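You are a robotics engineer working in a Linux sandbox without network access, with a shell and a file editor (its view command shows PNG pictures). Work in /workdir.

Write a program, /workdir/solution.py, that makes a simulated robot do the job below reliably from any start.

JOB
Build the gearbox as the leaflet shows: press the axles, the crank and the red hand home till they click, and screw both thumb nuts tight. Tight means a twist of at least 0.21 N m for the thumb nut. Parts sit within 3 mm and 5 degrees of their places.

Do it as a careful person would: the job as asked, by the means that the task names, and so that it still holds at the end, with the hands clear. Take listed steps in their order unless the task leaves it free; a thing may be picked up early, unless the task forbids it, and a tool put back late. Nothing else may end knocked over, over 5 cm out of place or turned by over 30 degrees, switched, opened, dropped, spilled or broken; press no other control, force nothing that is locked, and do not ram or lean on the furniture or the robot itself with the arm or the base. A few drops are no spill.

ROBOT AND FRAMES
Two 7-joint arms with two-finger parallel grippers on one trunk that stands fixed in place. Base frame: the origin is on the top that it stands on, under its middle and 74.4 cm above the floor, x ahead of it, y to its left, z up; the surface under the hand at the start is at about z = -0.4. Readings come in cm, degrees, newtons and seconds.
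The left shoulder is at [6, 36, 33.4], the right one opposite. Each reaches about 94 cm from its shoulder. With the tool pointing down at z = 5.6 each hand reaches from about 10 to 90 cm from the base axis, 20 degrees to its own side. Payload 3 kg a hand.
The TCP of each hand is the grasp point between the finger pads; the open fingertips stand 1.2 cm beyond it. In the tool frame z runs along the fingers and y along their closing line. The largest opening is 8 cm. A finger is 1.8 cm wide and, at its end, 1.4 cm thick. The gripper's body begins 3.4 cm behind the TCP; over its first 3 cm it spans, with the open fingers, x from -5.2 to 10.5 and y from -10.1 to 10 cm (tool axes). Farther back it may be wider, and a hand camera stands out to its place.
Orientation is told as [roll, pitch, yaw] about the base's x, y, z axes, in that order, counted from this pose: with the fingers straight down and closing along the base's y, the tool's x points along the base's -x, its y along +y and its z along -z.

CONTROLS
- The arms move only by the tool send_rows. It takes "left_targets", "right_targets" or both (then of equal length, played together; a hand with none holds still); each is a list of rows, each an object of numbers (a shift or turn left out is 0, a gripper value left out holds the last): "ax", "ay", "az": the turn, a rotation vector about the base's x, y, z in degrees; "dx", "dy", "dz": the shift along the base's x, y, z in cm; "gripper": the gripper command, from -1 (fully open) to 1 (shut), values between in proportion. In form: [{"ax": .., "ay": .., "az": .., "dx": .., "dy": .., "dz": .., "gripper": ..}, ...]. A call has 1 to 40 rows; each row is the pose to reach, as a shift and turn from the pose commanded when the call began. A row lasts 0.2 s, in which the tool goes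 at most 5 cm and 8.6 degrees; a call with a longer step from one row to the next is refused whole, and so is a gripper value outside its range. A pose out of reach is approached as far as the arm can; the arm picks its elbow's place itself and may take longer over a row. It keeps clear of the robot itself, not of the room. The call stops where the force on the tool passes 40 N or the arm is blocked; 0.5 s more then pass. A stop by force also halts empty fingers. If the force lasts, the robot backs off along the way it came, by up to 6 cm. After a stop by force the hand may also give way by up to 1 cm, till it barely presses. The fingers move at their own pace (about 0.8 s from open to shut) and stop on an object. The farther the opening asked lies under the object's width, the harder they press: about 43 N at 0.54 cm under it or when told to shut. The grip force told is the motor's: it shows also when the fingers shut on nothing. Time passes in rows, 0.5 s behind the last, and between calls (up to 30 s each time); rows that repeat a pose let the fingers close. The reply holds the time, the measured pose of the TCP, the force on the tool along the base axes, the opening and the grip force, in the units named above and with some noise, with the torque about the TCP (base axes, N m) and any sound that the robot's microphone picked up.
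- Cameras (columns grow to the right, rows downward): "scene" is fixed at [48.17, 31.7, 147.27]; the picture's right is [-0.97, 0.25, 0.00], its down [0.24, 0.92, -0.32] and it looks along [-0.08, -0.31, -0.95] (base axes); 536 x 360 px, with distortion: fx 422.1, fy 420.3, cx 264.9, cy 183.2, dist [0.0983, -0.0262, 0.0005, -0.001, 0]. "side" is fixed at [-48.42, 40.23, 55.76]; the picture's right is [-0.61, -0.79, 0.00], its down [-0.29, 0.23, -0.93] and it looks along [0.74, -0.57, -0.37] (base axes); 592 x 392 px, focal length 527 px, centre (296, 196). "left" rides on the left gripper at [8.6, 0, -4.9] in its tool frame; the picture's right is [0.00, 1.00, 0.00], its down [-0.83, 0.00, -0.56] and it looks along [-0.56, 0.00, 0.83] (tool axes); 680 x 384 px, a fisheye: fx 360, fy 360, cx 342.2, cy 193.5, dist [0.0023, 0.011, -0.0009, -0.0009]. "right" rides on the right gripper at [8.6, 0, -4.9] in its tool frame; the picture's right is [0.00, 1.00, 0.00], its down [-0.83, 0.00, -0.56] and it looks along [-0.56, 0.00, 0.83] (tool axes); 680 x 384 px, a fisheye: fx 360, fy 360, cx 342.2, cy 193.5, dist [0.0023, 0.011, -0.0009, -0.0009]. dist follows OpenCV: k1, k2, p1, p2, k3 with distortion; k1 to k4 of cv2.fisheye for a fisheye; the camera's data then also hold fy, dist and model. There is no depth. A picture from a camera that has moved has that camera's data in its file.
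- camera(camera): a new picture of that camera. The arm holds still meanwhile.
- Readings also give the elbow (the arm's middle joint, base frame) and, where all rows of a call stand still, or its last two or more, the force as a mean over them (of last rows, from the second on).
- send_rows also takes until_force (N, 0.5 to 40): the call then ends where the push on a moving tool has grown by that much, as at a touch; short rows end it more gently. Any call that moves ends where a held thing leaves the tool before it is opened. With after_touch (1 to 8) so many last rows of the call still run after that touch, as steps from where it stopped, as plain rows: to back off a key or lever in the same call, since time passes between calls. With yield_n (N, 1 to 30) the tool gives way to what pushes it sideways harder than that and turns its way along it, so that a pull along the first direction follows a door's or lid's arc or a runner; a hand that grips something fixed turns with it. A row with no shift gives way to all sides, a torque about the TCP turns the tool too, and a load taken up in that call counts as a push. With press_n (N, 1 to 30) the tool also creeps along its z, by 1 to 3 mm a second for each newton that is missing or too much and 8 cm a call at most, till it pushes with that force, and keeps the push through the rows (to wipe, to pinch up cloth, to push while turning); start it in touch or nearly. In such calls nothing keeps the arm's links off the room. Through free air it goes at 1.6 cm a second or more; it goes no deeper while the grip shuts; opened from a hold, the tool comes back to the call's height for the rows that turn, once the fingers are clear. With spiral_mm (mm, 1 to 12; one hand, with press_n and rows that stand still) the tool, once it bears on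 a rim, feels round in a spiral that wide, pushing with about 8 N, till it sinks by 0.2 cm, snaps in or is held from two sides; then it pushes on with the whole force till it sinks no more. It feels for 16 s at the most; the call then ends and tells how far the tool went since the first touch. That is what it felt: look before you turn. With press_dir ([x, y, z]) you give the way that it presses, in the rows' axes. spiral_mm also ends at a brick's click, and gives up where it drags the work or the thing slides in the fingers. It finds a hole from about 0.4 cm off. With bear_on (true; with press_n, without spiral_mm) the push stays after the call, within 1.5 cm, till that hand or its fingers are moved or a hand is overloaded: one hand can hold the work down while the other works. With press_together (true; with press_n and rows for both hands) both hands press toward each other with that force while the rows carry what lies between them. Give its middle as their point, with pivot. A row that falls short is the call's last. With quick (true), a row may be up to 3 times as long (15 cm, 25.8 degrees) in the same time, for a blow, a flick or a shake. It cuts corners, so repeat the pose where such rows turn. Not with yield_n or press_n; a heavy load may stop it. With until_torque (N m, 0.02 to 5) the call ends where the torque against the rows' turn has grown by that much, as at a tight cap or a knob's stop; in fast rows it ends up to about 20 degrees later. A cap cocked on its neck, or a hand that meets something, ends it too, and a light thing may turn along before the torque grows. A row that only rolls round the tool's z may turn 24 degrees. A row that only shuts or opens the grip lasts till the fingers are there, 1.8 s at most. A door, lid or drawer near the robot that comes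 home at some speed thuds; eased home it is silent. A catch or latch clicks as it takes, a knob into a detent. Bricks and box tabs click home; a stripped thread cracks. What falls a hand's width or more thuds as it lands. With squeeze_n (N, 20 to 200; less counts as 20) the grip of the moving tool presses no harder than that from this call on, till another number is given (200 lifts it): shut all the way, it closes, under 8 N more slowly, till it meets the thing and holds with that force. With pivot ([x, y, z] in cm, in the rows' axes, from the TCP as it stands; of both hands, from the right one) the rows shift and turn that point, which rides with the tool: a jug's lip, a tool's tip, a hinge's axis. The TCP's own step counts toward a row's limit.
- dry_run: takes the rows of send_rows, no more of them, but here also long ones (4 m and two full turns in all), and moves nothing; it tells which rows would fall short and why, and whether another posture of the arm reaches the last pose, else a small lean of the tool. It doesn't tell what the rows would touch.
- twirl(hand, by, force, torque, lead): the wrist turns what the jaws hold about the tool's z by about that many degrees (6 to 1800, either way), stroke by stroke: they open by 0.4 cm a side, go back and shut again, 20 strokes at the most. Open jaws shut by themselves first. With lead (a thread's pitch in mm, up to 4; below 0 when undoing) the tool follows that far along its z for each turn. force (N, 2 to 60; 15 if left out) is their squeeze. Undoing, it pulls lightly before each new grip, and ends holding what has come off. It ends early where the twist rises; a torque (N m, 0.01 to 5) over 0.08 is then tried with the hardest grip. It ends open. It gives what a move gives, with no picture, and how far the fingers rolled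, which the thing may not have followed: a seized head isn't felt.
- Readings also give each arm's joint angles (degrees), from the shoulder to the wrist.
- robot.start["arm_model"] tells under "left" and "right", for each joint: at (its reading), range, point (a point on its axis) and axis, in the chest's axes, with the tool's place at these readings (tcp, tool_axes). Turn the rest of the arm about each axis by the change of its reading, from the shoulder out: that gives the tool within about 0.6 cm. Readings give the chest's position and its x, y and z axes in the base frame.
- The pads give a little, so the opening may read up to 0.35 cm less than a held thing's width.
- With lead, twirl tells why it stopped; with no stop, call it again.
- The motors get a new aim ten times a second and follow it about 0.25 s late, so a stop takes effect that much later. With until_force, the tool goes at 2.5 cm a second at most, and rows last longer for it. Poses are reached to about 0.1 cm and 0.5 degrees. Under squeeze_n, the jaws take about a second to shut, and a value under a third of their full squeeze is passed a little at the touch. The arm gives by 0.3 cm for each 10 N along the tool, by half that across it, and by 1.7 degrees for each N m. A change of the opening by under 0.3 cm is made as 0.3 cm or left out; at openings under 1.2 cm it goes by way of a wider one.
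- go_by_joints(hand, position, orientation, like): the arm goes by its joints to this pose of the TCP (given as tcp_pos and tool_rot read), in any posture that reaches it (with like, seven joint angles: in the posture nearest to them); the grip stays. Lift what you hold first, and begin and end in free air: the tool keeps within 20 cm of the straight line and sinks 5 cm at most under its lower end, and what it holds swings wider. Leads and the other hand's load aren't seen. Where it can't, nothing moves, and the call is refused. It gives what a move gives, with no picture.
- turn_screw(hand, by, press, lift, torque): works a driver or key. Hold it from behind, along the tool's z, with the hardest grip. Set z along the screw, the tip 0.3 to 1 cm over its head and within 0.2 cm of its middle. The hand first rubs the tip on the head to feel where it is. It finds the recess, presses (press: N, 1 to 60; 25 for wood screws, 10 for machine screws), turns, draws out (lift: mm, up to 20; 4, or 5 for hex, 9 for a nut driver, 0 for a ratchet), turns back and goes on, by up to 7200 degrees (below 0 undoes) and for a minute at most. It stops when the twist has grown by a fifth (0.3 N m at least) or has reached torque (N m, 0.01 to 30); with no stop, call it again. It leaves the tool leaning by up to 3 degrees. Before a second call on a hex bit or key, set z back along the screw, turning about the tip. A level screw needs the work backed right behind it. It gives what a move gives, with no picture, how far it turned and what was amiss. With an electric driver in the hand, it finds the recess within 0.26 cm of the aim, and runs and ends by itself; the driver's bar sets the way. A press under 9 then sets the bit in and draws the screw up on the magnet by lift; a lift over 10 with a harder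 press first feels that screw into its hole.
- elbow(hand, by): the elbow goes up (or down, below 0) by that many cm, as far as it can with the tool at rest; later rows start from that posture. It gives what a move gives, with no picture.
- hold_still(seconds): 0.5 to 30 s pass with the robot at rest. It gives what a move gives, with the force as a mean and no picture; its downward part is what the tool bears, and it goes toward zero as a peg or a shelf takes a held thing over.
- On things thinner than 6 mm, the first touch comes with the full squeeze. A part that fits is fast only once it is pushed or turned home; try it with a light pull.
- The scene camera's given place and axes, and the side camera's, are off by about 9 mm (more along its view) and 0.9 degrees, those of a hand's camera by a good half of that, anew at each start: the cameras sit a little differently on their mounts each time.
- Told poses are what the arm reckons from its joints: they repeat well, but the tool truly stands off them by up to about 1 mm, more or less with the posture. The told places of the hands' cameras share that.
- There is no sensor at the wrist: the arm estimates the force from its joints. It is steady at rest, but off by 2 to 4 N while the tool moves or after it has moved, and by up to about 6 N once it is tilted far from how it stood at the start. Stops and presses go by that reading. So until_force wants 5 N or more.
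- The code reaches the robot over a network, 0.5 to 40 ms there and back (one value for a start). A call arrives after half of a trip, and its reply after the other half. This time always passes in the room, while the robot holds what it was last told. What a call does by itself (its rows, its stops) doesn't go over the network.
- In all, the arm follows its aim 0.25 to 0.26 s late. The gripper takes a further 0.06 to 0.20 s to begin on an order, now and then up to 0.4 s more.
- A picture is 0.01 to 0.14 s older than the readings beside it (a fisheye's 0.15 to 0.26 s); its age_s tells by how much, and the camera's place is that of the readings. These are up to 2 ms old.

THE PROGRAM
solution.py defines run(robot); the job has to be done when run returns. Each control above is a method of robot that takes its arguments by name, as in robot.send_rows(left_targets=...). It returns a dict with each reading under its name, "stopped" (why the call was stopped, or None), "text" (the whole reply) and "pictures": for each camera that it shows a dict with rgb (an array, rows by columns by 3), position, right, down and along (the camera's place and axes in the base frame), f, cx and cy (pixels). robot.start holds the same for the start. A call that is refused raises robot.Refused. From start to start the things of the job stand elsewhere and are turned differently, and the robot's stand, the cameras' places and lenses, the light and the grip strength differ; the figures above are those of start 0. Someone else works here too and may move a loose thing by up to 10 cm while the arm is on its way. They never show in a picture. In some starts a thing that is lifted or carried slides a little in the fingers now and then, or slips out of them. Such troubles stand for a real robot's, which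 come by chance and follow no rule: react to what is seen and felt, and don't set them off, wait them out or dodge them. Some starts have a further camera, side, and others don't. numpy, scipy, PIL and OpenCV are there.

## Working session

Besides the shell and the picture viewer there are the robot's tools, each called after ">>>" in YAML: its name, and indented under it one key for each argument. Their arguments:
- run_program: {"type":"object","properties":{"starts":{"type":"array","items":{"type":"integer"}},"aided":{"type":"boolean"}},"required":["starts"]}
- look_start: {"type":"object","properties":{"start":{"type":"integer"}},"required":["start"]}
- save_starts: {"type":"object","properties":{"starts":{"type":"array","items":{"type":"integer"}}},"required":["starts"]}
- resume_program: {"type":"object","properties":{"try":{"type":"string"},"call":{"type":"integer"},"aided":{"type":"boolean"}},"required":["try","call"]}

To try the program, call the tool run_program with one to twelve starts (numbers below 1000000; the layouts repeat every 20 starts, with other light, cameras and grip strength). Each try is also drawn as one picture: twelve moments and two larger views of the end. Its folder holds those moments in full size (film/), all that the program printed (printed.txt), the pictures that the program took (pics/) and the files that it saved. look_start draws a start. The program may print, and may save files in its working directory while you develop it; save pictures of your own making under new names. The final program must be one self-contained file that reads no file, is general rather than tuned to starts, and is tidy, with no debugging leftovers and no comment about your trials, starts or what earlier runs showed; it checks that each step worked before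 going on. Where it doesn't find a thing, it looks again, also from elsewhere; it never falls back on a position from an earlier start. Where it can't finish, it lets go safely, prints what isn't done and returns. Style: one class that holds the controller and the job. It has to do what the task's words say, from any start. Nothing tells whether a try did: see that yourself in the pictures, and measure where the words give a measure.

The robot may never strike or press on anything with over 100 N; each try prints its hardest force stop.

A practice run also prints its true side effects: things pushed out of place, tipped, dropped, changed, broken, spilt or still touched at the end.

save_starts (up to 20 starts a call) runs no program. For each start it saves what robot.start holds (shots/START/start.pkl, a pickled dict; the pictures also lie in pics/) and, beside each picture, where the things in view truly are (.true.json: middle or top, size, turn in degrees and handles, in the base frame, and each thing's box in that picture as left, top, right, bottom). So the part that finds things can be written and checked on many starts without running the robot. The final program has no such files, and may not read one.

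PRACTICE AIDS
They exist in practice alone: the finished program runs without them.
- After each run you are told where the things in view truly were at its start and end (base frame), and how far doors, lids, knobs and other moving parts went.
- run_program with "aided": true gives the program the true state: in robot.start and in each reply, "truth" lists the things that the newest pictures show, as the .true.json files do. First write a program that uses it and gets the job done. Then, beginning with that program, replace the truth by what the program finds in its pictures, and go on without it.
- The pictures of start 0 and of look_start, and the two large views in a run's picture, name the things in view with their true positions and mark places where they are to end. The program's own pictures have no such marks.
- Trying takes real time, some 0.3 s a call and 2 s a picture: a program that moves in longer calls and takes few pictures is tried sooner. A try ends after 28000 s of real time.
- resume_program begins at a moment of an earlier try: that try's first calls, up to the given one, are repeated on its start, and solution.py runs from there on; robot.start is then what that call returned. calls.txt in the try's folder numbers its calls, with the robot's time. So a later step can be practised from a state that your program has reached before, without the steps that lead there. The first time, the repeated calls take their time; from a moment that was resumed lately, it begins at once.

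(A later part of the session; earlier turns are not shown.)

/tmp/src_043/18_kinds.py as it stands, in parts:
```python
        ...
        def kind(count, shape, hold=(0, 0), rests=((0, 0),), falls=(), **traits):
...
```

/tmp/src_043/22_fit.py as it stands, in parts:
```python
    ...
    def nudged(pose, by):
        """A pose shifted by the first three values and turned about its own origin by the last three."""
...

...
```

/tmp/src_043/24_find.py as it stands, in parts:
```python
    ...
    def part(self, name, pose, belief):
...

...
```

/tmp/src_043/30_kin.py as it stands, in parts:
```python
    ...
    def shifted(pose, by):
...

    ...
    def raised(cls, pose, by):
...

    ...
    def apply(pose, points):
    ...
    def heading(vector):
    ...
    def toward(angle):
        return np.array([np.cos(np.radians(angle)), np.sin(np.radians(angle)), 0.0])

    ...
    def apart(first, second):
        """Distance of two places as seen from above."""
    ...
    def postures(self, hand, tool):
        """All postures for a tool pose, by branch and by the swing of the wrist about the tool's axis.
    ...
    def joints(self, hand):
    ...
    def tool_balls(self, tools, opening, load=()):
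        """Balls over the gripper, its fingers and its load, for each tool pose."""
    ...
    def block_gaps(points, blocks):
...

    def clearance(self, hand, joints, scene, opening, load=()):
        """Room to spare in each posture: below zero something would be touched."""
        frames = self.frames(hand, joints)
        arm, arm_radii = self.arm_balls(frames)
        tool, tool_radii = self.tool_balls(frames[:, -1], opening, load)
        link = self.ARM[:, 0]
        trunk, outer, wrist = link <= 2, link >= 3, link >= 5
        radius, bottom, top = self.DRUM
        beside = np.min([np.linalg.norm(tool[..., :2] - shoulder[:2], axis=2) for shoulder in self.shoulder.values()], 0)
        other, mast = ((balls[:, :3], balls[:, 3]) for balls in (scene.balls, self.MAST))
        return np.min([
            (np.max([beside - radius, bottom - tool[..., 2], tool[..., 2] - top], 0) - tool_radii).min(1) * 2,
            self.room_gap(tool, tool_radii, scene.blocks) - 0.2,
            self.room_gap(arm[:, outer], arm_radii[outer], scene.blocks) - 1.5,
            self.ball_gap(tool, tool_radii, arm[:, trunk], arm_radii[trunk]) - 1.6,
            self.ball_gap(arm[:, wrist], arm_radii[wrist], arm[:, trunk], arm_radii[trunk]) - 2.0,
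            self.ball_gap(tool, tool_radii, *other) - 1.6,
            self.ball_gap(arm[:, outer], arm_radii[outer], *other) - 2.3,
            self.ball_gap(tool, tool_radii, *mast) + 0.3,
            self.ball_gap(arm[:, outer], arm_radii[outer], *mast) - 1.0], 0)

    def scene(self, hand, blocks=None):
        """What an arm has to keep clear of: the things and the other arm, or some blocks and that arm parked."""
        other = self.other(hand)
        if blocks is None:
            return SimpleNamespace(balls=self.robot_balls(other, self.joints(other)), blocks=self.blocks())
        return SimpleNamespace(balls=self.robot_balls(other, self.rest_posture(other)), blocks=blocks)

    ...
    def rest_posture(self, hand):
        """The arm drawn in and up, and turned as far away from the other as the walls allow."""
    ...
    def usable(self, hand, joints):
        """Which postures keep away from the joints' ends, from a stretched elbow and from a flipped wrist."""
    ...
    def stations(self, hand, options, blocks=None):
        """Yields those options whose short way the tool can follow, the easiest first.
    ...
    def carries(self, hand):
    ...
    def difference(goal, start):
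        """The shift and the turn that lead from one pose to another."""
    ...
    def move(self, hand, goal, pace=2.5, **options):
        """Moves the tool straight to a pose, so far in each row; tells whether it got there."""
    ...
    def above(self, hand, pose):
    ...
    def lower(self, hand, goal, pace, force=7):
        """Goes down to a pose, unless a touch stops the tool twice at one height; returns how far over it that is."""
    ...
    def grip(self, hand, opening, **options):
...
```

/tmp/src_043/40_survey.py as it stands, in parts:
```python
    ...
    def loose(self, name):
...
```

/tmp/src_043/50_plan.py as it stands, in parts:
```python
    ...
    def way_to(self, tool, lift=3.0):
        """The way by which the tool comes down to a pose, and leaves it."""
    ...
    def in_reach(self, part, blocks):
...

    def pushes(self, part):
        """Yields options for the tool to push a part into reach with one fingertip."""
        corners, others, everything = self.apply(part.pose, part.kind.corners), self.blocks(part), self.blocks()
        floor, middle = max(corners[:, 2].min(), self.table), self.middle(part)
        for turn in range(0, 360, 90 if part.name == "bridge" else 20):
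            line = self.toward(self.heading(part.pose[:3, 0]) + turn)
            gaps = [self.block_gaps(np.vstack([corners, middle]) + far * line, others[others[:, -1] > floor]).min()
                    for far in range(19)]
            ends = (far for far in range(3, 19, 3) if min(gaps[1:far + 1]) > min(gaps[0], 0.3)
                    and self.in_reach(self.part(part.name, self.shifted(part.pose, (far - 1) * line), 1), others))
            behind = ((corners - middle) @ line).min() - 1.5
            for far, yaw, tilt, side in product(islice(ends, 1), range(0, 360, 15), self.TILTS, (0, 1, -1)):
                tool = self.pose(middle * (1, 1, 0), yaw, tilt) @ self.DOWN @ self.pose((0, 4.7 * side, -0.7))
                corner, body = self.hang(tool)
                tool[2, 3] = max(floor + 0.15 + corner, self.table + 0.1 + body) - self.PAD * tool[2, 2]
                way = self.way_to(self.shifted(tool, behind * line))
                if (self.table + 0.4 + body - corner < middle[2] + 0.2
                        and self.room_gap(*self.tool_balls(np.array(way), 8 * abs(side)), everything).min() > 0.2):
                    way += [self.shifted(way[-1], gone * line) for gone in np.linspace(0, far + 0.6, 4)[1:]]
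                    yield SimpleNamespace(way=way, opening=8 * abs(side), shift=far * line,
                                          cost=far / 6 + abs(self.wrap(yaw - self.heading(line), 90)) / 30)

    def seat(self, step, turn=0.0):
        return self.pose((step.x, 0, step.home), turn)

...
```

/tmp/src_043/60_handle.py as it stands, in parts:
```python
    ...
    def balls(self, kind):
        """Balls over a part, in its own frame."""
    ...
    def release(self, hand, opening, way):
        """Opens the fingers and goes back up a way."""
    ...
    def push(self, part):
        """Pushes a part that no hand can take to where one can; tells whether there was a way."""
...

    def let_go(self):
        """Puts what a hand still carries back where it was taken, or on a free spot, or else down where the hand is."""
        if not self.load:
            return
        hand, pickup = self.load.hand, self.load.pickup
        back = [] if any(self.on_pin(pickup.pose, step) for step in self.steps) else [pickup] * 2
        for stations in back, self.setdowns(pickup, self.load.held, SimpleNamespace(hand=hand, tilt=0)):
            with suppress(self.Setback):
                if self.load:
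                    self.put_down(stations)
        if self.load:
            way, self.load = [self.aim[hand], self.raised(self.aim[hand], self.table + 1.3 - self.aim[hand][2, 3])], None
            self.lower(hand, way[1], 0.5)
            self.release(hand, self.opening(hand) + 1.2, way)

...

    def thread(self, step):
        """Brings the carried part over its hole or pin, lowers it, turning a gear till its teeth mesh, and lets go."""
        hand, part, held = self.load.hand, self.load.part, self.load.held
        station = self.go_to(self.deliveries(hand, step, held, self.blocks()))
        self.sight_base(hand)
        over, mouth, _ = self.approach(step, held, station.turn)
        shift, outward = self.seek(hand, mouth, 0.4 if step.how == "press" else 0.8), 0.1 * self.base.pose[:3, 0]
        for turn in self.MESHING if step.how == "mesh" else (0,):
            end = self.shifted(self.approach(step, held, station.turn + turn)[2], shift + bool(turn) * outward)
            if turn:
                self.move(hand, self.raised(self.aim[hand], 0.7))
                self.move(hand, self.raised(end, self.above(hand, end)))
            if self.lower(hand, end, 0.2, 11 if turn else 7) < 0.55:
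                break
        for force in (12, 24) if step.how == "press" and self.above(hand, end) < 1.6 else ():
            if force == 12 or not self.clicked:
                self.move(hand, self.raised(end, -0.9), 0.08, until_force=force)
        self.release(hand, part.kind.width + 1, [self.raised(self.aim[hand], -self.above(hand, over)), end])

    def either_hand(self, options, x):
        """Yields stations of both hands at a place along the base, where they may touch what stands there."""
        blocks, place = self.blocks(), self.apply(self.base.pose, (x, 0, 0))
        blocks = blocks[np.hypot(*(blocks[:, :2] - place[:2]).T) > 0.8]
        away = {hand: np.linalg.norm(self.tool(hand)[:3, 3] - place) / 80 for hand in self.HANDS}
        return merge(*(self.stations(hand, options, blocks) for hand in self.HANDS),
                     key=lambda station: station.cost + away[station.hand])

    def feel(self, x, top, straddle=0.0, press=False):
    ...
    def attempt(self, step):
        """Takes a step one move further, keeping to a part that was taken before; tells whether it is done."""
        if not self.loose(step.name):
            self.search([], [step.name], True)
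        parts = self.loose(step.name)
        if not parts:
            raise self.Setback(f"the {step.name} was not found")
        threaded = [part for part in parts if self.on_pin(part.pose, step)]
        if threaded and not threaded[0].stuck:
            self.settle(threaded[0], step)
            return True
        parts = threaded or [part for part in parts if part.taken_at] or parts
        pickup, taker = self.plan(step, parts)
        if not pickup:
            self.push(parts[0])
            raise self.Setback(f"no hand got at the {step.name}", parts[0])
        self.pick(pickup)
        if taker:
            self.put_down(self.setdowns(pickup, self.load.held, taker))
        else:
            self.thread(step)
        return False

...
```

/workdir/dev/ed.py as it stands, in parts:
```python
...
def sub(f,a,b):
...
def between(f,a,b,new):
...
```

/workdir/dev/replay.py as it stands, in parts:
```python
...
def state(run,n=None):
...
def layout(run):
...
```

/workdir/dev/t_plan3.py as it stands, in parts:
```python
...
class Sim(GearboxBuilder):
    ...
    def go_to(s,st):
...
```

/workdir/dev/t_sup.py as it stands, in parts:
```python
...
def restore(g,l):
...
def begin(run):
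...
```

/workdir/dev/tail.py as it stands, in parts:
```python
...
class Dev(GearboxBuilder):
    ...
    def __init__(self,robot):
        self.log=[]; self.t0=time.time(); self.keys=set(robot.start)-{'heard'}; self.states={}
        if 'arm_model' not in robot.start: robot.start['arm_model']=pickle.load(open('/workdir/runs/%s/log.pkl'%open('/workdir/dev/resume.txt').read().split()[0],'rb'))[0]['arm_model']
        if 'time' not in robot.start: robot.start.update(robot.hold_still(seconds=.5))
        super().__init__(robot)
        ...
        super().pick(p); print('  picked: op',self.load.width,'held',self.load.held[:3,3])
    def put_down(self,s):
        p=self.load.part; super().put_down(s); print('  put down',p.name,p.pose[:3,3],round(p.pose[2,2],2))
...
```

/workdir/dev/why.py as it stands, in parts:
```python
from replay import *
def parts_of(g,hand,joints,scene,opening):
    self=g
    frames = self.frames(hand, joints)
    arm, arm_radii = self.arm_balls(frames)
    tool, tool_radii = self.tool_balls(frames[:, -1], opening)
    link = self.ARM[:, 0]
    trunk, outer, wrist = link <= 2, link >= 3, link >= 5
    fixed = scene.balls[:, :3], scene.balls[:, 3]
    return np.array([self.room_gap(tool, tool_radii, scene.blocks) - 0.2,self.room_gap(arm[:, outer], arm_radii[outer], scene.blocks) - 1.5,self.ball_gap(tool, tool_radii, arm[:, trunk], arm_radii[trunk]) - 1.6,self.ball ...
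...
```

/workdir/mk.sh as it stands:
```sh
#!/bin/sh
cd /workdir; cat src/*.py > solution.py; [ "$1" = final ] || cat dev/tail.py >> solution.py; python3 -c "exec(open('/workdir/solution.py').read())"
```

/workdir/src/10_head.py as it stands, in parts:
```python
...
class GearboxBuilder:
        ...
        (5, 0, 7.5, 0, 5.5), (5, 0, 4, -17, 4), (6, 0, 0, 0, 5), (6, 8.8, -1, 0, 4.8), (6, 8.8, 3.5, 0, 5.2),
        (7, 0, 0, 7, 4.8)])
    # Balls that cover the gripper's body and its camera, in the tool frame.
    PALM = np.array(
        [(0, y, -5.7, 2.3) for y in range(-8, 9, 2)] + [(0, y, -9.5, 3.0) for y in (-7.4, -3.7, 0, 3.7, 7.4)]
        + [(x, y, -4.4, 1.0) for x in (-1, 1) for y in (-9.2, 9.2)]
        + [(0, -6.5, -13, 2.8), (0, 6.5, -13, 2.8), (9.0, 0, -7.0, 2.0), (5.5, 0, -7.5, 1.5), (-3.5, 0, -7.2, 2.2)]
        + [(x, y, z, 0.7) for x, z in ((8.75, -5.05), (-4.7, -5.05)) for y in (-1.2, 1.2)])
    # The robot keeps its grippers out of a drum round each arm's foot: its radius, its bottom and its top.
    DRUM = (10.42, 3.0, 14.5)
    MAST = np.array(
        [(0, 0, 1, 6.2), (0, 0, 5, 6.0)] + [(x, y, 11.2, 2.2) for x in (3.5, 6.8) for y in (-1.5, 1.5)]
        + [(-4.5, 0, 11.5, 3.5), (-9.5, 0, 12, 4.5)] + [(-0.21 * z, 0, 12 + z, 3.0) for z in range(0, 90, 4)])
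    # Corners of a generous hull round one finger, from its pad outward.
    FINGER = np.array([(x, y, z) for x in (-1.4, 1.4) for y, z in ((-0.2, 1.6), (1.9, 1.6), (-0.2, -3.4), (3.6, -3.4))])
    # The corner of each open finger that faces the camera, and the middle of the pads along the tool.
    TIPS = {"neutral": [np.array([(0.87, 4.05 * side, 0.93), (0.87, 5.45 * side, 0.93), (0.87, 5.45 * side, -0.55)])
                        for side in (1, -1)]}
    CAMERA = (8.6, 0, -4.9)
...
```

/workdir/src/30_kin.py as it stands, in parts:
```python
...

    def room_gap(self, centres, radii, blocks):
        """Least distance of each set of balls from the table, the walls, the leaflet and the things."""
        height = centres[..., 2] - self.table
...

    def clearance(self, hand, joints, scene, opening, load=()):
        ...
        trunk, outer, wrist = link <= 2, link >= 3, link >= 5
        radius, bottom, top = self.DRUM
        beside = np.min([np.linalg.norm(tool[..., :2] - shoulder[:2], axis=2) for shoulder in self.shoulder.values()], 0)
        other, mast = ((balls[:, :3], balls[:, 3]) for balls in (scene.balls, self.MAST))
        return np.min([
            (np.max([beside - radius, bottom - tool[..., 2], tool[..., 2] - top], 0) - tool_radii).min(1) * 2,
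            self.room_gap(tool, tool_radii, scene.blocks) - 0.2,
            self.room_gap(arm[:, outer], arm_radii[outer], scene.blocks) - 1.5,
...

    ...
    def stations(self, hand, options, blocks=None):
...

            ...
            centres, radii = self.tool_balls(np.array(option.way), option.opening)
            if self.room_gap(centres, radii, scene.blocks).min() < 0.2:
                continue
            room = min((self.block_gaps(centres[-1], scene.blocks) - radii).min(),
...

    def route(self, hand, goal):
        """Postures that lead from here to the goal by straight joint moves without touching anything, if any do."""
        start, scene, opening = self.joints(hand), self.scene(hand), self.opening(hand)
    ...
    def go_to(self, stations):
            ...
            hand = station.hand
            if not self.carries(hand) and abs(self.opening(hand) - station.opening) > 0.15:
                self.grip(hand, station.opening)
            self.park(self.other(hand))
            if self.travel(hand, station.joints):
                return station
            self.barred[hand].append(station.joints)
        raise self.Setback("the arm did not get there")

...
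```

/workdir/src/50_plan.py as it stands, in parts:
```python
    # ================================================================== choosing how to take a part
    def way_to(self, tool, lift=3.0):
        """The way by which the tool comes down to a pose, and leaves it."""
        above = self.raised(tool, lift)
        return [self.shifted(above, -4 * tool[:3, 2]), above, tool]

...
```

```bash
cd /workdir && cat dev/ed.py && cat > /tmp/e2.py <<'EOF'
import sys; sys.path.insert(0,'/workdir/dev')
from ed import *
sub('10_head','''    # The robot keeps its grippers out of a drum round each arm's foot: its radius, its bottom and its top.
    DRUM = (10.42, 3.0, 14.5)
''','''    # The robot keeps its grippers out of a drum round each arm's foot: how far its axis lies ahead and inward
    # of the shoulder's, its radius, its bottom and its top.
    DRUM = (0.55, 9.65, 3.1, 14.5)
''')
sub('30_kin','''    def room_gap(self, centres, radii, blocks):
''','''    def drum_gap(self, centres, radii):
        """Least distance of each set of balls from the drums round the arms' feet."""
        offset, radius, bottom, top = self.DRUM
        beside = np.min([np.linalg.norm(centres[..., :2] - self.shoulder[hand][:2] - (offset, -offset * side), axis=2)
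                         for hand, side in self.SIDE.items()], 0) - radius
        return (np.hypot(beside.clip(0), centres[..., 2] - centres[..., 2].clip(bottom, top)) - radii).min(1)

    def room_gap(self, centres, radii, blocks):
''')
sub('30_kin','''        radius, bottom, top = self.DRUM
        beside = np.min([np.linalg.norm(tool[..., :2] - shoulder[:2], axis=2) for shoulder in self.shoulder.values()], 0)
''','')
sub('30_kin','''            (np.max([beside - radius, bottom - tool[..., 2], tool[..., 2] - top], 0) - tool_radii).min(1) * 2,
''','''            self.drum_gap(tool, tool_radii) * 2,
''')
sub('30_kin','''            if self.room_gap(centres, radii, scene.blocks).min() < 0.2:
''','''            if self.drum_gap(centres, radii).min() < 0 or self.room_gap(centres, radii, scene.blocks).min() < 0.2:
''')
sub('30_kin','''    def route(self, hand, goal):
''','''    def both_stations(self, options, blocks):
        """Yields the stations of both hands for some options, the easiest and nearest first."""
        return merge(*(self.stations(hand, options, blocks) for hand in self.HANDS), key=lambda station: (
            station.cost + np.linalg.norm((self.tool(station.hand) - station.way[0])[:3, 3]) / 80))

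    def route(self, hand, goal):
''')
sub('30_kin','''            if not self.carries(hand) and abs(self.opening(hand) - station.opening) > 0.15:
                self.grip(hand, station.opening)
''','''            if not self.carries(hand) and abs(self.opening(hand) - station.opening) > 0.15:
                if any(self.room_gap(*self.tool_balls(self.tool(hand)[None], opening), self.blocks()) < 0
                       for opening in np.linspace(self.opening(hand), station.opening, 5)):
                    self.move(hand, self.raised(self.aim[hand], 5))
                self.grip(hand, station.opening)
''')
s=open('/workdir/src/50_plan.py').read(); i=s.index('    def pushes'); j=s.index('    def seat')
open('/workdir/src/50_plan.py','w').write(s[:i]+'''    def fingertips(self, place):
        """Options for the tool to touch a place with its shut fingers, or with one open finger and the other raised."""
        options = []
        for yaw, tilt, roll in product(range(0, 360, 15), self.TILTS + (64,), (0, 10, -10, 22, -22)):
            tool = (self.pose(place, yaw, roll=roll) @ self.pose(pitch=tilt) @ self.DOWN
                    @ self.pose((0.8 * np.sign(tilt), 5.2 * np.sign(roll), -1.2)))
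            options.append(SimpleNamespace(way=self.way_to(tool, 0.4), opening=8 * bool(roll),
                                           cost=abs(tilt) / 50 + abs(roll) / 40))
        return options

    def drags(self, part):
        """Yields stations at which a fingertip on the top of a part can draw it into reach, the shortest way first."""
        corners, blocks = self.apply(part.pose, part.kind.corners), self.blocks(part)
        crest, around = corners[corners[:, 2] > corners[:, 2].max() - 0.3], blocks[blocks[:, -1] > corners[:, 2].min()]
        outline = self.apply(part.pose, self.balls(part.kind)[:, :3])
        for along in part.kind.shifts:
            place = np.r_[crest[:, :2].mean(0), crest[:, 2].max()] + along * part.pose[:3, 0]
            touches = list(islice(self.both_stations(self.fingertips(place), blocks), 40))
            for far, turn in product(range(4, 20, 3), range(0, 360, 20)) if touches else ():
                shifts = np.arange(far + 1)[:, None] * self.toward(self.heading(part.pose[:3, 0]) + turn)
                gaps = [self.block_gaps(outline + shift, around).min() for shift in shifts]
                if min(gaps[1:]) < min(gaps[0] - 0.1, 0.3) or gaps[-1] < 0.3:
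                    continue
                options = [SimpleNamespace(way=touch.way + [self.shifted(touch.way[-1], shift) for shift in shifts[1::3]],
                                           opening=touch.opening, cost=touch.cost, shift=shifts[-1]) for touch in touches]
                for station in islice(self.both_stations(options, blocks), 1):
                    if self.in_reach(self.part(part.name, self.shifted(part.pose, shifts[-2]), 1), blocks):
                        yield station

'''+s[j:])
s=open('/workdir/src/60_handle.py').read(); i=s.index('    def push'); j=s.index('    def let_go')
s=s[:i]+'''    def drag(self, part):
        """Draws a part that no hand can take to where one can; tells whether there was a way."""
        try:
            station = self.go_to(self.drags(part))
        except self.Setback:
            return False
        hand, way = station.hand, station.way
        if self.move(hand, way[1], 1) and self.lower(hand, self.raised(way[2], -1), 0.15) < 1.4:
            pressing = self.raised(way[2], self.above(hand, way[2]) - 0.3)
            self.move(hand, pressing, 0.1)
            self.move(hand, self.shifted(pressing, station.shift), 0.4, until_force=20)
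            part.pose = self.shifted(part.pose, station.shift)
        self.barred[hand].append(station.joints)
        for pose in self.way_to(self.aim[hand], 1)[-2::-1]:
            self.move(hand, pose, 1)
        return True

'''+s[j:]
s=s.replace('self.push(','self.drag(')
a='''        blocks = blocks[np.hypot(*(blocks[:, :2] - place[:2]).T) > 0.8]
        away = {hand: np.linalg.norm(self.tool(hand)[:3, 3] - place) / 80 for hand in self.HANDS}
        return merge(*(self.stations(hand, options, blocks) for hand in self.HANDS),
                     key=lambda station: station.cost + away[station.hand])
'''
assert a in s
s=s.replace(a,'''        return self.both_stations(options, blocks[np.hypot(*(blocks[:, :2] - place[:2]).T) > 0.8])
''')
open('/workdir/src/60_handle.py','w').write(s)
s=open('/workdir/dev/t_plan3.py').read(); i=s.index('    def push'); j=s.index('    def thread')
open('/workdir/dev/t_plan3.py','w').write(s[:i]+'''    def drag(s,part):
        t=time.time(); d=next(s.drags(part),None)
        print('  drag',part.name,part.pose[:2,3].round(),d and (d.hand,d.shift.round(),round(d.cost,1),d.opening,d.joints.round()),f'{time.time()-t:.0f}s')
        if d: part.pose=s.shifted(part.pose,d.shift); raise KeyError
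'''+s[j:])
EOF
python3 /tmp/e2.py && cat > dev/t_drag.py <<'EOF'
from t_sup import *
from multiprocessing import Pool
def setup(run):
    if run.startswith('02'): return layout(run)
    g,log=begin(run); restore(g,log[-1]); g.state=dict(g.state)
    for h in g.HANDS: g.state[h+'_joint angles']=g.rest_posture(h)
    return g
def test(a):
    run,at=a; g=setup(run); part=min(g.loose('short collar'),key=lambda p:min(g.apart(p.pose[:3,3],s) for s in g.shoulder.values()))
    foot=min(g.shoulder.values(),key=lambda s:g.apart(part.pose[:3,3],s))
    if at: part.pose[:2,3]=(foot+at[0]*g.toward(at[1]))[:2]
    t=time.time()
    if g.in_reach(part,g.blocks(part)): return f'{run} {at} in reach'
    d=next(g.drags(part),None)
    return f"{run} {at} {d and (d.hand,d.shift.round(),round(float(d.cost),1),d.opening,Rotation.from_matrix((d.way[0]@g.DOWN)[:3,:3]).as_euler('yxz',degrees=True).round())} {time.time()-t:.0f}s"
if __name__=='__main__':
    for o in Pool(2).imap(test,[('027_start31',None)]+[('043_start107',(r,b)) for r in (11.3,10.6,10.1) for b in (90,50,0,-50)]): print(o,flush=True)
EOF
OMP_NUM_THREADS=1 timeout 560 python3 dev/t_drag.py
```

```text
def P(f): return f if '/' in f else f'/workdir/src/{f}.py'
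def sub(f,a,b):
    f=P(f); s=open(f).read(); assert a in s,(f,a); open(f,'w').write(s.replace(a,b))
def between(f,a,b,new):
    f=P(f); s=open(f).read(); i=s.index(a); j=s.index(b,i) if b else len(s); open(f,'w').write(s[:i]+new+s[j:])
027_start31 None None 0s
043_start107 (11.3, 90) ('right', array([4., 0., 0.]), 3.6, 8, array([50., 10., 60.])) 1s
043_start107 (11.3, 50) ('right', array([ 3., -2.,  0.]), 1.8, 8, array([56., 10., 45.])) 1s
043_start107 (11.3, 0) ('right', array([-1., -4.,  0.]), 1.4, 0, array([ 56.,   0., -15.])) 1s
043_start107 (11.3, -50) None 0s
043_start107 (10.6, 90) ('right', array([4., 2., 0.]), 3.4, 8, array([ 64., -10.,  75.])) 1s
043_start107 (10.6, 50) ('right', array([ 4., -1.,  0.]), 1.8, 8, array([ 64., -10.,  30.])) 1s
043_start107 (10.6, 0) ('right', array([ 1., -4.,  0.]), 1.8, 8, array([64., 10., -0.])) 1s
043_start107 (10.6, -50) None 0s
043_start107 (10.1, 90) ('right', array([4., 2., 0.]), 3.2, 8, array([ 64., -10.,  75.])) 1s
043_start107 (10.1, 50) ('right', array([ 4., -1.,  0.]), 1.8, 8, array([64., 10., 45.])) 1s
043_start107 (10.1, 0) ('right', array([ 1., -4.,  0.]), 1.8, 8, array([64., 10., -0.])) 1s
043_start107 (10.1, -50) None 0s
```

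```bash
cd /workdir && cat > dev/t_drag2.py <<'EOF'
from t_drag import *
import inspect,textwrap
src=open('/workdir/src/30_kin.py').read(); i=src.index('    def clearance'); j=src.index('    def scene')
exec(textwrap.dedent(src[i:j]).replace('def clearance','def parts_of').replace('return np.min([','return np.array([').replace('- 1.0], 0)','- 1.0])'))
for run,at in (('027_start31',None),('043_start107',(11.3,-50))):
  g=setup(run); part=min(g.loose('short collar'),key=lambda p:min(g.apart(p.pose[:3,3],s) for s in g.shoulder.values()))
  if at: part.pose[:2,3]=(g.shoulder['right']+at[0]*g.toward(at[1]))[:2]
  b=g.blocks(part); print(part.pose[:3,3],g.table,g.base.pose[:3,3],g.walls[g.walls[:,1]<-.7])
  print('drum room armroom tool-trunk wrist-trunk tool-other arm-other tool-mast arm-mast')
  for h in g.HANDS:
    sc=g.scene(h,b); R=[]
    for o,d in zip(g.fingertips(part.pose[:3,3]+(0,0,1)),product(range(0, 360, 15), g.TILTS + (64,), (0, 10, -10, 22, -22))):
        J=g.postures(h,o.way[-1])[0]; J=J[g.usable(h,J)]
        if len(J):
            c=parts_of(g,h,J,sc,o.opening); k=c.min(0).argmax(); B=g.tool_balls(np.array(o.way),o.opening); R.append((c[:,k].min(),d,c[:,k].round(1),g.drum_gap(*B).round(1),g.room_gap(*B,b).round(1)))
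    for r in sorted(R,key=lambda r:-r[0])[:5]: print(h,*r[1:])
EOF
OMP_NUM_THREADS=1 python3 dev/t_drag2.py
```

```text
[13.274 28.127 -0.237] -0.21702953564572736 [25.13  24.416 -0.218] [[ -0.413  -0.911 -53.673]
 [  0.548  -0.836 -66.228]]
drum room armroom tool-trunk wrist-trunk tool-other arm-other tool-mast arm-mast
left (150, -41, 22) [-0.5 -0.6  0.7  1.1  3.8 39.5 42.8 12.1 18. ] [ 1.5 -0.3 -0.3] [ 2.8 -0.  -0.4]
left (165, -41, 22) [-0.6 -0.6 -0.   1.1  4.1 40.7 45.7 13.  20.4] [ 1.1 -0.4 -0.3] [ 2.6 -0.  -0.4]
left (120, -41, -22) [-0.6 -0.6  1.4  1.1  4.7 40.8 31.  12.8 11. ] [ 1.6 -0.3 -0.3] [ 1.4 -0.  -0.4]
left (105, -41, -22) [-0.4 -0.6  0.1  1.1  3.2 40.8 28.9 12.5  8.1] [ 1.2 -0.4 -0.2] [ 2.5 -0.  -0.4]
left (300, 56, 10) [ 0.1 -0.7  2.3  1.5  9.3 41.2 33.8 13.7 13.7] [ 2.8 -0.1  0. ] [-0.8 -0.1 -0.5]
right (165, -41, 22) [-0.6 -0.6  5.8 42.1 24.1  1.1  1.4 13.  18.4] [ 1.1 -0.4 -0.3] [ 2.6 -0.  -0.4]
right (150, -41, 22) [-0.5 -0.6  4.8 41.3 22.5  1.1  4.  12.1 14.3] [ 1.5 -0.3 -0.3] [ 2.8 -0.  -0.4]
right (120, -41, -22) [-0.6 -0.6  0.4 42.4 22.7  1.1  4.  12.8  4. ] [ 1.6 -0.3 -0.3] [ 1.4 -0.  -0.4]
right (0, 56, -10) [ 0.1 -0.7  2.7 41.5 26.9  1.4  2.6 14.1 15.2] [ 2. -0.  0.] [ 2.1 -0.1 -0.5]
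right (300, 56, 10) [ 0.1 -0.7  2.3 41.9 24.8  0.5  2.5 13.7 10.6] [ 2.8 -0.1  0. ] [-0.8 -0.1 -0.5]
[ 13.273 -44.646  -0.45 ] -0.44000000000000006 [29.233 21.261 -0.44 ] [[ -0.383  -0.924 -53.538]
 [ -0.206  -0.979 -53.8  ]
 [  0.077  -0.997 -59.911]
 [  0.105  -0.995 -61.505]
 [  0.013  -1.    -56.901]
 [ -0.014  -1.    -56.071]
 [  0.504  -0.864 -86.652]]
drum room armroom tool-trunk wrist-trunk tool-other arm-other tool-mast arm-mast
left (30, 64, -22) [-3.5  0.7  2.3 53.  26.9 -0.8  3.  32.5  7.1] [-0.1 -1.8 -1.8] [2.9 1.3 0.9]
left (15, 64, 10) [-4.   0.3  0.9 49.1 28.1 -4.2  4.3 26.7 12.4] [-1. -2. -2.] [2.7 0.9 0.5]
left (45, 64, -22) [-4.5  0.7  1.7 52.8 26.8 -2.5  0.3 29.7 14.4] [-1.8 -2.3 -2.3] [2.9 1.3 0.9]
left (15, 32, -22) [-4.6  0.   7.3 52.4 26.8 -2.  -3.6 32.8 -0.8] [-1.7 -2.3 -2.3] [2.  0.2 0.2]
left (15, 50, 10) [-4.6  1.3  5.9 48.9 26.9 -4.5  1.8 26.8  4.5] [-1.2 -2.3 -2.3] [4.4 1.9 1.5]
right (0, 64, 0) [ 0.6 -0.4  2.2  1.7  8.4 61.9 43.9 32.8 30.2] [3.1 0.3 0.3] [ 1.4  0.2 -0.2]
right (0, 56, 0) [-0.6  0.7  2.7  1.1  5.8 61.4 50.2 32.6 32.8] [ 2.4 -0.3 -0.3] [1.4 1.3 0.9]
right (345, 56, 0) [ 0.4 -0.8 -0.2  1.3  8.2 63.3 49.9 34.7 33.3] [3.1 0.2 0.2] [-1.4 -0.6 -0.6]
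right (345, 64, 0) [ 2.3 -1.  -0.7  1.8  9.4 63.6 48.4 35.1 32.7] [3.8 0.9 1.2] [-1.7 -0.8 -0.8]
right (15, 64, -22) [-1.2 -0.2  1.9  0.9  7.2 62.8 18.7 34.8  1.6] [ 2.2 -0.7 -0.6] [ 1.6 -0.  -0. ]
```

```bash
cd /workdir && cat > dev/t_drag3.py <<'EOF'
from t_drag import *
g=setup('027_start31'); part=min(g.loose('short collar'),key=lambda p:g.apart(p.pose[:3,3],g.shoulder['left'])); b=g.blocks(part)
rad=g.toward(g.heading(part.pose[:3,3]-g.shoulder['left'])); rng=np.random.default_rng(0)
D=rng.uniform((0,-45,-30),(360,70,30),(60000,3))
for out in (0,.5):
    T=np.array([g.pose(part.pose[:3,3]+(0,0,1)+out*rad,y,roll=r)@g.pose(pitch=t)@g.DOWN@g.pose((.8*np.sign(t),5.2*np.sign(r),-1.2)) for y,t,r in D])
    C,R=g.tool_balls(T,8); d=g.drum_gap(C,R); ok=np.flatnonzero(d>-.1); room=g.room_gap(C[ok],R,b); s=np.minimum(d[ok]*2,room-.2)
    print(out,len(ok),(s>0).sum())
    for k in s.argsort()[::-1][:8]: print(D[ok[k]].round(),d[ok[k]].round(2),room[k].round(2))
for dx in range(-10,7,2): print(dx,*['X' if g.in_reach(g.part(part.name,g.shifted(part.pose,(dx,dy,0)),1),b) else '.' for dy in range(-10,13,2)])
EOF
OMP_NUM_THREADS=1 python3 dev/t_drag3.py
```

```text
0 1688 1
[276.  45.   6.] 0.03 0.33
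[273.  51.  11.] 0.03 0.15
[275.  51.  10.] 0.08 0.15
[286.  48.   5.] -0.04 0.14
[282.  49.   7.] 0.07 0.11
[282.  49.   5.] 0.19 0.11
[269.  50.   8.] -0.02 0.06
[334.  62. -29.] -0.02 0.05
0.5 2556 29
[274.  46.   9.] 0.21 0.71
[280.  46.   7.] 0.21 0.53
[275.  48.  10.] 0.26 0.5
[277.  47.   9.] 0.28 0.48
[272.  50.  13.] 0.15 0.42
[273.  50.  13.] 0.16 0.41
[274.  45.   9.] 0.1 0.82
[273.  43.   7.] 0.09 0.61
-10 X X . . . . . . . . . .
-8 . X X . . . . . . . . .
-6 . X X . . . . . . . . .
-4 . . X . . . . . . . . .
-2 . . X . . . . . . . . .
0 . . X X . . . . . . . .
2 . . . X . . . . . . . .
4 . . . . X X . . . . X X
6 . . . . . X X X . X X X
```

```bash
cd /workdir && cat > /tmp/e3.py <<'EOF'
import sys; sys.path.insert(0,'/workdir/dev')
from ed import *
between('50_plan','    def fingertips','    def seat','''    def touches(self, crest, blocks):
        """Yields random tool poses with the corner of one open finger on a level outline, and the other finger raised."""
        for _ in range(30000):
            yaw, tilt, roll, share = self.random.uniform((0, -45, -25, 0.3), (360, 66, 25, 0.7))
            place = crest.mean(0) * (1 - share) + self.random.choice(crest) * share
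            tool = (self.pose(place, yaw, roll=roll) @ self.pose(pitch=tilt) @ self.DOWN
                    @ self.pose((0.8 * np.sign(tilt), 5.2 * np.sign(roll), -1.2)))
            balls = self.tool_balls(tool[None], 8)
            if self.drum_gap(*balls) > 0 and self.room_gap(*balls, blocks) > 0.2:
                yield tool

    def drags(self, part):
        """Yields stations at which a fingertip on the top of a part can draw it into reach, the shortest way first."""
        corners, blocks = self.apply(part.pose, part.kind.corners), self.blocks(part)
        outline, around = self.apply(part.pose, self.balls(part.kind)[:, :3]), blocks[blocks[:, -1] > corners[:, 2].min()]
        tools = list(islice(self.touches(corners[corners[:, 2] > corners[:, 2].max() - 0.2], blocks), 300))
        for far, turn in product((3, 5, 7, 11, 15, 19), range(0, 360, 15)) if tools else ():
            shifts = np.arange(far + 1)[:, None] * self.toward(self.heading(part.pose[:3, 0]) + turn)
            gaps = [self.block_gaps(outline + shift, around).min() for shift in shifts]
            if (min(gaps[1:]) > min(gaps[0] - 0.1, 0.3) and gaps[-1] > 0.3
                    and self.in_reach(self.part(part.name, self.shifted(part.pose, 0.85 * shifts[-1]), 1), blocks)):
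                yield from islice(self.both_stations([SimpleNamespace(
                    way=[self.shifted(tool, shift) for shift in ((0, 0, 0.5) - 1.5 * tool[:3, 2], 0, *shifts[1::2])],
                    opening=8, cost=2 + 2 * tool[2, 2], shift=shifts[-1]) for tool in tools], blocks), 1)

''')
between('60_handle','        hand, way = station.hand, station.way\n        if self.move(hand, way[1], 1)','    def let_go','''        hand, (over, touch) = station.hand, station.way[:2]
        if self.lower(hand, self.nudged(touch, self.difference(touch, over) / 2), 0.15) < 0.8:
            pressing = self.raised(self.tool(hand), -0.3)
            self.move(hand, pressing, 0.1)
            self.move(hand, self.shifted(pressing, station.shift), 0.4, until_force=20)
            part.pose = self.shifted(part.pose, station.shift)
        self.barred[hand].append(station.joints)
        self.move(hand, self.raised(self.aim[hand], 0.6))
        self.move(hand, self.nudged(self.aim[hand], self.difference(over, touch)))
        return True

''')
EOF
python3 /tmp/e3.py; grep -n "def nudged" -A8 src/*.py; OMP_NUM_THREADS=1 timeout 560 python3 dev/t_drag.py
```

```text
src/22_fit.py:105:    def nudged(pose, by):
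src/22_fit.py-106-        """A pose shifted by the first three values and turned about its own origin by the last three."""
src/22_fit.py-107-        moved = pose.copy()
src/22_fit.py-108-        moved[:3, :3] = cv2.Rodrigues(np.radians(by[3:6]))[0] @ pose[:3, :3]
src/22_fit.py-109-        moved[:3, 3] += by[:3]
src/22_fit.py-110-        return moved
src/22_fit.py-111-
src/22_fit.py-112-    def fit(self, views, shape, pose, spread, reaches=(9, 5, 3)):
src/22_fit.py-113-        """Moves a shape, by about the given spreads (three shifts, three turns), onto its outline in the views."""
027_start31 None ('left', array([ 5., -1.,  0.]), 3.0, 8, array([ 43.,   5., -81.])) 6s
043_start107 (11.3, 90) ('right', array([3., 0., 0.]), 1.4, 8, array([60., -8., 70.])) 3s
043_start107 (11.3, 50) ('right', array([ 2., -2.,  0.]), 1.0, 8, array([56.,  2., 47.])) 3s
043_start107 (11.3, 0) ('right', array([-0., -3.,  0.]), 1.0, 8, array([ 51.,   8., -17.])) 2s
043_start107 (11.3, -50) None 45s
043_start107 (10.6, 90) ('right', array([3., 1., 0.]), 1.2, 8, array([59., -1., 80.])) 4s
043_start107 (10.6, 50) ('right', array([ 3., -1.,  0.]), 1.0, 8, array([45.,  0., 17.])) 4s
043_start107 (10.6, 0) ('right', array([ 0., -3.,  0.]), 1.0, 8, array([ 51.,   8., -17.])) 3s
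043_start107 (10.6, -50) None 37s
043_start107 (10.1, 90) ('right', array([2., 2., 0.]), 1.3, 8, array([64., -8., 73.])) 5s
043_start107 (10.1, 50) ('right', array([ 3., -0.,  0.]), 1.0, 8, array([50.,  1., 25.])) 5s
043_start107 (10.1, 0) ('right', array([ 1., -3.,  0.]), 1.1, 8, array([ 54.,   4., -16.])) 4s
043_start107 (10.1, -50) None 29s
```

```bash
cd /workdir && cat > /tmp/e4.py <<'EOF'
import sys; sys.path.insert(0,'/workdir/dev')
from ed import *
sub('50_plan','def way_to(self, tool, lift=3.0):','def way_to(self, tool, lift=3.0, back=4.0):')
sub('50_plan','-4 * tool[:3, 2]), above, tool]','-back * tool[:3, 2]), above, tool]')
between('50_plan','                yield from islice(self.both_stations([','    def seat','''                options = [SimpleNamespace(
                    way=self.way_to(tool, 0.5, 1.5) + [self.shifted(tool, shift) for shift in shifts[1::2]],
                    opening=8, cost=2 + 2 * tool[2, 2], shift=shifts[-1]) for tool in tools]
                yield from islice(self.both_stations(options, blocks), 1)

''')
between('60_handle','        hand, (over, touch) = station.hand','    def let_go','''        hand, way = station.hand, station.way
        if self.move(hand, way[1], 0.5) and self.lower(hand, self.raised(way[2], -0.9), 0.1) < 1.3:
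            pressing = self.raised(way[2], self.above(hand, way[2]) - 0.3)
            self.move(hand, pressing, 0.1)
            self.move(hand, self.shifted(pressing, station.shift), 0.4, until_force=20)
            part.pose = self.shifted(part.pose, station.shift)
        self.barred[hand].append(station.joints)
        self.release(hand, 8, self.way_to(self.aim[hand], 1.2, 1.5))
        return True

''')
sub('/workdir/dev/tail.py','    def put_down(self,s):','''    def drags(self,part):
        for s in super().drags(part):
            print('  drag',part.name,s.hand,s.shift,Rotation.from_matrix((s.way[0]@self.DOWN)[:3,:3]).as_euler('yxz',degrees=True).round(),s.way[2][:3,3],s.joints.round()); self.cur=part; yield s
    def put_down(self,s):''')
EOF
python3 /tmp/e4.py; cat > dev/fresh.py <<'EOF'
self.states[self.n]=pickle.dumps(dict({k:getattr(self,k) for k in 'parts base seating table wood margin free walls tints backward'.split()},index=0)); print('STATE',self.n)
self.attempt=lambda step:True
EOF
./mk.sh; (OMP_NUM_THREADS=1 timeout 900 python3 dev/t_from.py 042_start13,679 042_start16,778 043_start100,625 > /tmp/tf.txt 2>&1 &)
```

```text
(no output)
```

>>> run_program:
  starts: [31]
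  aided: true

```text
start 31: the program ran to its end; ended at 508 s after 186 calls; force stops 0; side effects: none; picture: runs/046_start31/film.png
truly, at the start (base frame, cm): gearbox base middle [25.1, 24.3, 5.1], turned -130.0 degrees; short brass collar middle [13.3, 28.0, 0.2], turned -107.0 degrees; short brass collar middle [8.2, 18.9, 0.2], turned -35.0 degrees; medium brass collar middle [-10.7, -11.3, 0.8], turned -155.0 degrees; tall brass collar middle [6.3, 14.0, 1.3], turned -20.0 degrees; input pinion middle [45.1, 62.5, 3.2], turned -134.0 degrees; double gear middle [11.8, 1.9, 1.9], turned -37.0 degrees; double gear middle [23.9, 47.8, 1.3], turned -88.0 degrees; output gear middle [9.5, -12.1, 2.4], turned 30.0 degrees; pillar sleeve middle [44.8, 52.6, 2.4], turned -64.0 degrees; pillar sleeve middle [-0.3, -14.6, 2.4], turned -143.0 degrees; wooden bridge middle [39.8, 15.0, 0.2], turned -116.0 degrees; scale ring middle [38.2, -15.3, 0.2], turned -145.0 degrees; steel axle middle [51.6, 45.9, 4.1], turned 127.0 degrees; steel axle middle [48.5, 43.5, 4.1], turned 127.0 degrees; steel axle middle [45.3, 41.1, 4.1], turned 127.0 degrees
truly, at the end (base frame, cm): gearbox base middle [24.1, 23.3, 5.1], turned -125.0 degrees; short brass collar middle [13.3, 28.0, 0.2], turned -107.0 degrees; short brass collar middle [6.6, 21.3, 0.2], turned -36.0 degrees; medium brass collar middle [-10.7, -11.3, 0.8], turned -155.0 degrees; tall brass collar middle [7.8, 14.8, 0.6], turned -73.0 degrees; input pinion middle [45.1, 62.5, 3.2], turned -134.0 degrees; double gear middle [11.8, 1.9, 1.9], turned -37.0 degrees; double gear middle [23.9, 47.8, 1.3], turned -88.0 degrees; output gear middle [9.5, -12.1, 2.4], turned 30.0 degrees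; pillar sleeve middle [44.8, 52.6, 2.4], turned -64.0 degrees; pillar sleeve middle [-0.3, -14.6, 2.4], turned -143.0 degrees; wooden bridge middle [39.8, 15.0, 0.2], turned -116.0 degrees; scale ring middle [38.2, -15.3, 0.2], turned -145.0 degrees; steel axle middle [51.6, 45.9, 4.1], turned 127.0 degrees; steel axle middle [48.5, 43.5, 4.1], turned 127.0 degrees; steel axle middle [45.3, 41.1, 4.1], turned 127.0 degrees
```

```bash
cd /workdir && cat /tmp/tf.txt; awk '/^STATE/,0' runs/046_start31/printed.txt | grep -v '^part\|^STEP' | sed "s/'\(left\|right\) hand out of reach, approached as far as the arm can'//" | cut -c1-200 | head -60
```

```text
042_start13,679 from step 14
, line 1036, in look_from
  File "<string>", line 952, in travel
  File "<string>", line 971, in swing
  File "<string>", line 913, in call
AttributeError: 'Rb' object has no attribute 'go_by_joints'

042_start16,778 from step 13
  relay  sleeve left [ 28. -13.] tilt 0 w 2.2 c 0.1 -> [ 28. -24.] up 1.0 c 0.1 2s
043_start100,625 from step 16
STATE 76
table -0.2
  drag short collar right [-1.67  2.49  0.  ] [-23.  14. 133.] [ 5.07 15.66  3.39] [ 31.  41.  49. 136.  -9.  14. -50.]
    #77 l go_b  [44.98 39.48 36.38] [-25.6   1.6 -82.6] F [-1.5  0.2  2.3] Tz -0.13 op 0.0 23.4  
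    #78 l go_b  [25.54 52.4  69.26] [-0.1  9.9 40.1] F [ 0.4 -4.   1.5] Tz 0.03 op 0.0 23.8  
    #79 r go_b  [ 26.54 -12.3   77.3 ] [  7.2 -15.1 -13.5] F [ 0.  -0.8 -0.8] Tz 0.05 op 7.99 0.1  
    #80 r go_b  [43.28  9.56 39.36] [ 3.  -5.5 54.2] F [-1.5 -0.6 -0.7] Tz 0.0 op 7.99 0.1  
    #81 r go_b  [ 5.71 15.38  5.22] [ 14.6 -22.4 127.8] F [-2.4 -0.9 -0.3] Tz -0.3 op 7.99 0.1  
    #82 r send  [ 5.06 15.63  3.86] [ 14.7 -22.4 127.7] F [-1.3 -1.4 -0.3] Tz -0.17 op 7.99 0.1  
    #83 r send {'until_force': 7} [ 5.1  15.67  3.44] [ 14.5 -22.4 127.7] F [-1.1 -0.7  0.6] Tz -0.18 op 7.99 0.0 the force on the tool changed by as much as was asked 
    #84 r send  [ 5.1  15.68  3.71] [ 14.7 -22.4 127.7] F [-1.1 -0.9 -0.8] Tz -0.25 op 7.99 0.1  
    #85 r send {'until_force': 7} [ 5.13 15.7   3.44] [ 14.3 -22.5 127.8] F [-0.5 -0.7 -0.1] Tz -0.24 op 7.99 0.0 the force on the tool changed by as much as was asked 
    #86 r send  [ 5.12 15.67  3.4 ] [ 14.  -22.7 127.9] F [-0.5 -1.4  6.8] Tz -0.3 op 7.97 0.1  
    #87 r send {'until_force': 20} [ 3.57 18.15  3.39] [ 14.  -22.6 127.6] F [ 0.5 -4.2  6.8] Tz -0.37 op 7.97 0.1  
    #88 r send  [ 3.57 18.15  3.39] [ 13.9 -22.6 127.6] F [ 0.6 -4.3  6.8] Tz -0.37 op 7.97 0.0  
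    #89 r send  [ 3.43 18.12  4.3 ] [ 14.7 -22.6 127.6] F [-1.4 -1.4 -1.7] Tz -0.29 op 7.99 0.0  
    #90 r send  [ 4.   17.94  5.64] [ 14.7 -22.7 127.6] F [-2.2  0.1 -1.5] Tz -0.32 op 7.99 0.0  
Setback: no hand got at the short collar.
    #91 r go_b  [22.87  7.35 21.26] [ -3.    2.1 134. ] F [-1.3 -0.8 -0.8] Tz -0.04 op 7.99 0.1  
    #92 r go_b  [21.12 16.22 17.79] [ -0.2 -19.8 160.2] F [-1.8 -1.3 -0.8] Tz -0.3 op 7.99 0.1  
    #94 look ([13.3, 28.0, 0.2], -107.0, 0, [-0.3, 0.7])
    #95 l send  [25.57 52.41 69.23] [-0.1  9.9 40. ] F [ 0.9 -1.4  2.4] Tz 0.06 op 7.99 0.1  
    #96 r go_b  [44.26 -3.13 40.82] [ 7.   7.5 86.6] F [-1.3 -0.4 -1.1] Tz -0.12 op 7.99 0.0  
    #97 r go_b  [ 31.15 -31.59  69.33] [ 0.2  9.8 10.1] F [ 0.  -0.9  0. ] Tz -0.13 op 7.99 0.0  
    #98 l go_b  [32.43 22.91 47.67] [ -15.     0.3 -120.1] F [-0.1  1.4  1.2] Tz 0.02 op 7.99 0.0  
    #99 l go_b  [ 5.35 14.75 23.73] [ -0.2 -20.1  80.2] F [ 0.4 -0.8  2. ] Tz -0.01 op 7.99 0.0  
    #101 look ([6.6, 21.3, 0.2], -36.0, 0, [-0.3, 0.7])
    #102 l go_b  [ 5.67 24.68 37.81] [ -0.2 -19.9  80.1] F [-0.2 -0.3  2. ] Tz -0.03 op 7.99 0.0  
    #103 l go_b  [ 0.29 24.53 19.44] [-58.3 -39.6  88.8] F [-2.   0.   4.5] Tz 0.23 op 7.99 0.1  
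    #104 l go_b  [-17.65  16.93  11.27] [-10.1 -34.8  -1.6] F [-0.6  0.   1.1] Tz 0.12 op 7.99 0.1  
    #105 l go_b  [-7.67 17.31 11.81] [-17.2 -55.    1.7] F [-3.  -1.2  3.5] Tz 0.36 op 7.99 0.0  
    #105 REFUSED go_by_joints it found no way there; nothing moved
    #106 l send  [-8.87 21.74 17.03] [  0.8 -22.7  -1.7] F [-0.5 -0.4  1.4] Tz 0.0 op 7.99 0.0  
    #107 l send  [-8.88 21.49 17.73] [ -0.1 -19.9   0. ] F [-1.1  0.1  2.3] Tz 0.13 op 7.99 0.1  
    #109 look ([6.6, 21.3, 0.2], -36.0, 0, [-0.3, 0.7])
  located short collar [ 6.56 21.51 -0.2 ] -> [ 6.66 21.36 -0.2 ] up 1.0 belief 0.91
  pick short collar left [ 6.66 21.36 -0.2 ] tilt -32 w 1.8 cost 4.0 [ -32.   58.   82.  170.  -61.   74. -128.]
    #110 l send  [-8.88 21.5  17.72] [ -0.1 -20.   -0.1] F [-1.2  0.3  2.2] Tz 0.12 op 3.62 0.1  
    #111 l go_b  [ 5.32 13.37 45.48] [-15.4  15.6  54.2] F [ 0.2 -0.9  1.7] Tz 0.04 op 3.62 0.0  
    #112 l send  [ 5.98 11.19 27.57] [  1.7 -19.   90.3] F [-1.5 -1.   1.6] Tz -0.05 op 3.62 0.0  
    #113 l send  [ 7.89 13.14 21.8 ] [  0.  -32.  108.8] F [-1.2  0.   2.2] Tz 0.01 op 3.62 0.0  
    #114 l send  [ 7.44 19.14  7.83] [ -0.2 -31.8 108.7] F [-0.5  1.3  2.7] Tz 0.08 op 3.62 0.1  
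    #116 look ([6.6, 21.3, 0.2], -36.0, 0, [-0.3, 0.7])
  agree pick 0.9
    #117 l send  [ 7.39 19.25  7.72] [ -0.3 -31.9 108.8] F [-0.8  0.8  2.9] Tz 0.05 op 3.62 0.1  {: "row 1 (row 1: the arm would meet the robot's body; short by 1.9 cm and 0.0 degrees)"}
    #118 l send  [ 7.39 19.24  7.72] [ -0.2 -31.9 108.7] F [-0.9  0.7  2.9] Tz 0.06 op 3.62 0.0  
    #119 l send  [ 7.38 19.22  7.65] [ -0.2 -31.8 108.7] F [-1.2  1.   2.4] Tz 0.02 op 3.62 0.0  {: "row 1 (row 1: the arm would meet the robot's body; short by 1.2 cm and 0.0 degrees)"}
    #120 l send  [ 7.4  19.23  7.82] [  0.1 -32.3 108.6] F [-0.4  1.3  1.5] Tz 0.03 op 3.62 0.0  
Setback: the fingers missed the short collar.
    #121 l go_b  [ 7.85 13.28 14.79] [ -0.1 -32.3 108.7] F [0.4 0.  1.6] Tz 0.21 op 3.62 0.1  
    #122 l go_b  [40.73 31.64 43.14] [-18.3   0.  -97.2] F [ 0.2 -1.5  0.2] Tz -0.07 op 3.62 0.1  
    #123 l go_b  [25.6 52.4 69.3] [-0.1  9.8 39.8] F [-0.5 -0.5  2.8] Tz -0.01 op 3.62 0.1  
    #124 r go_b  [44.24 -3.19 40.88] [ 7.6  7.9 86.9] F [-2.2 -1.4  0.8] Tz -0.05 op 7.99 0.0  
    #125 r go_b  [21.12 16.07 17.8 ] [  0.  -19.7 160. ] F [-1.  -1.   0.1] Tz -0.25 op 7.99 0.0  
    #127 look ([13.3, 28.0, 0.2], -107.0, 0, [-0.3, 0.7])
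    #128 l send  [25.58 52.42 69.29] [-0.1  9.8 40.2] F [-0.7 -1.   3.1] Tz -0.05 op 7.97 0.1  
    #129 r go_b  [44.25 -3.2  40.8 ] [ 7.4  7.9 86.8] F [-0.9  0.1  0. ] Tz -0.18 op 7.99 0.0  
    #130 r go_b  [ 31.12 -31.58  69.28] [0.1 9.7 9.7] F [-1.1 -1.4  0. ] Tz -0.2 op 7.99 0.0  
    #131 l go_b  [32.49 22.86 47.68] [ -15.     0.5 -119.8] F [-0.5  0.9  2. ] Tz -0.08 op 7.97 0.0  
    #132 l go_b  [ 5.47 14.6  23.79] [ -0.2 -19.9  80. ] F [-1.3  0.9  0.1] Tz 0.06 op 7.97 0.0  
```

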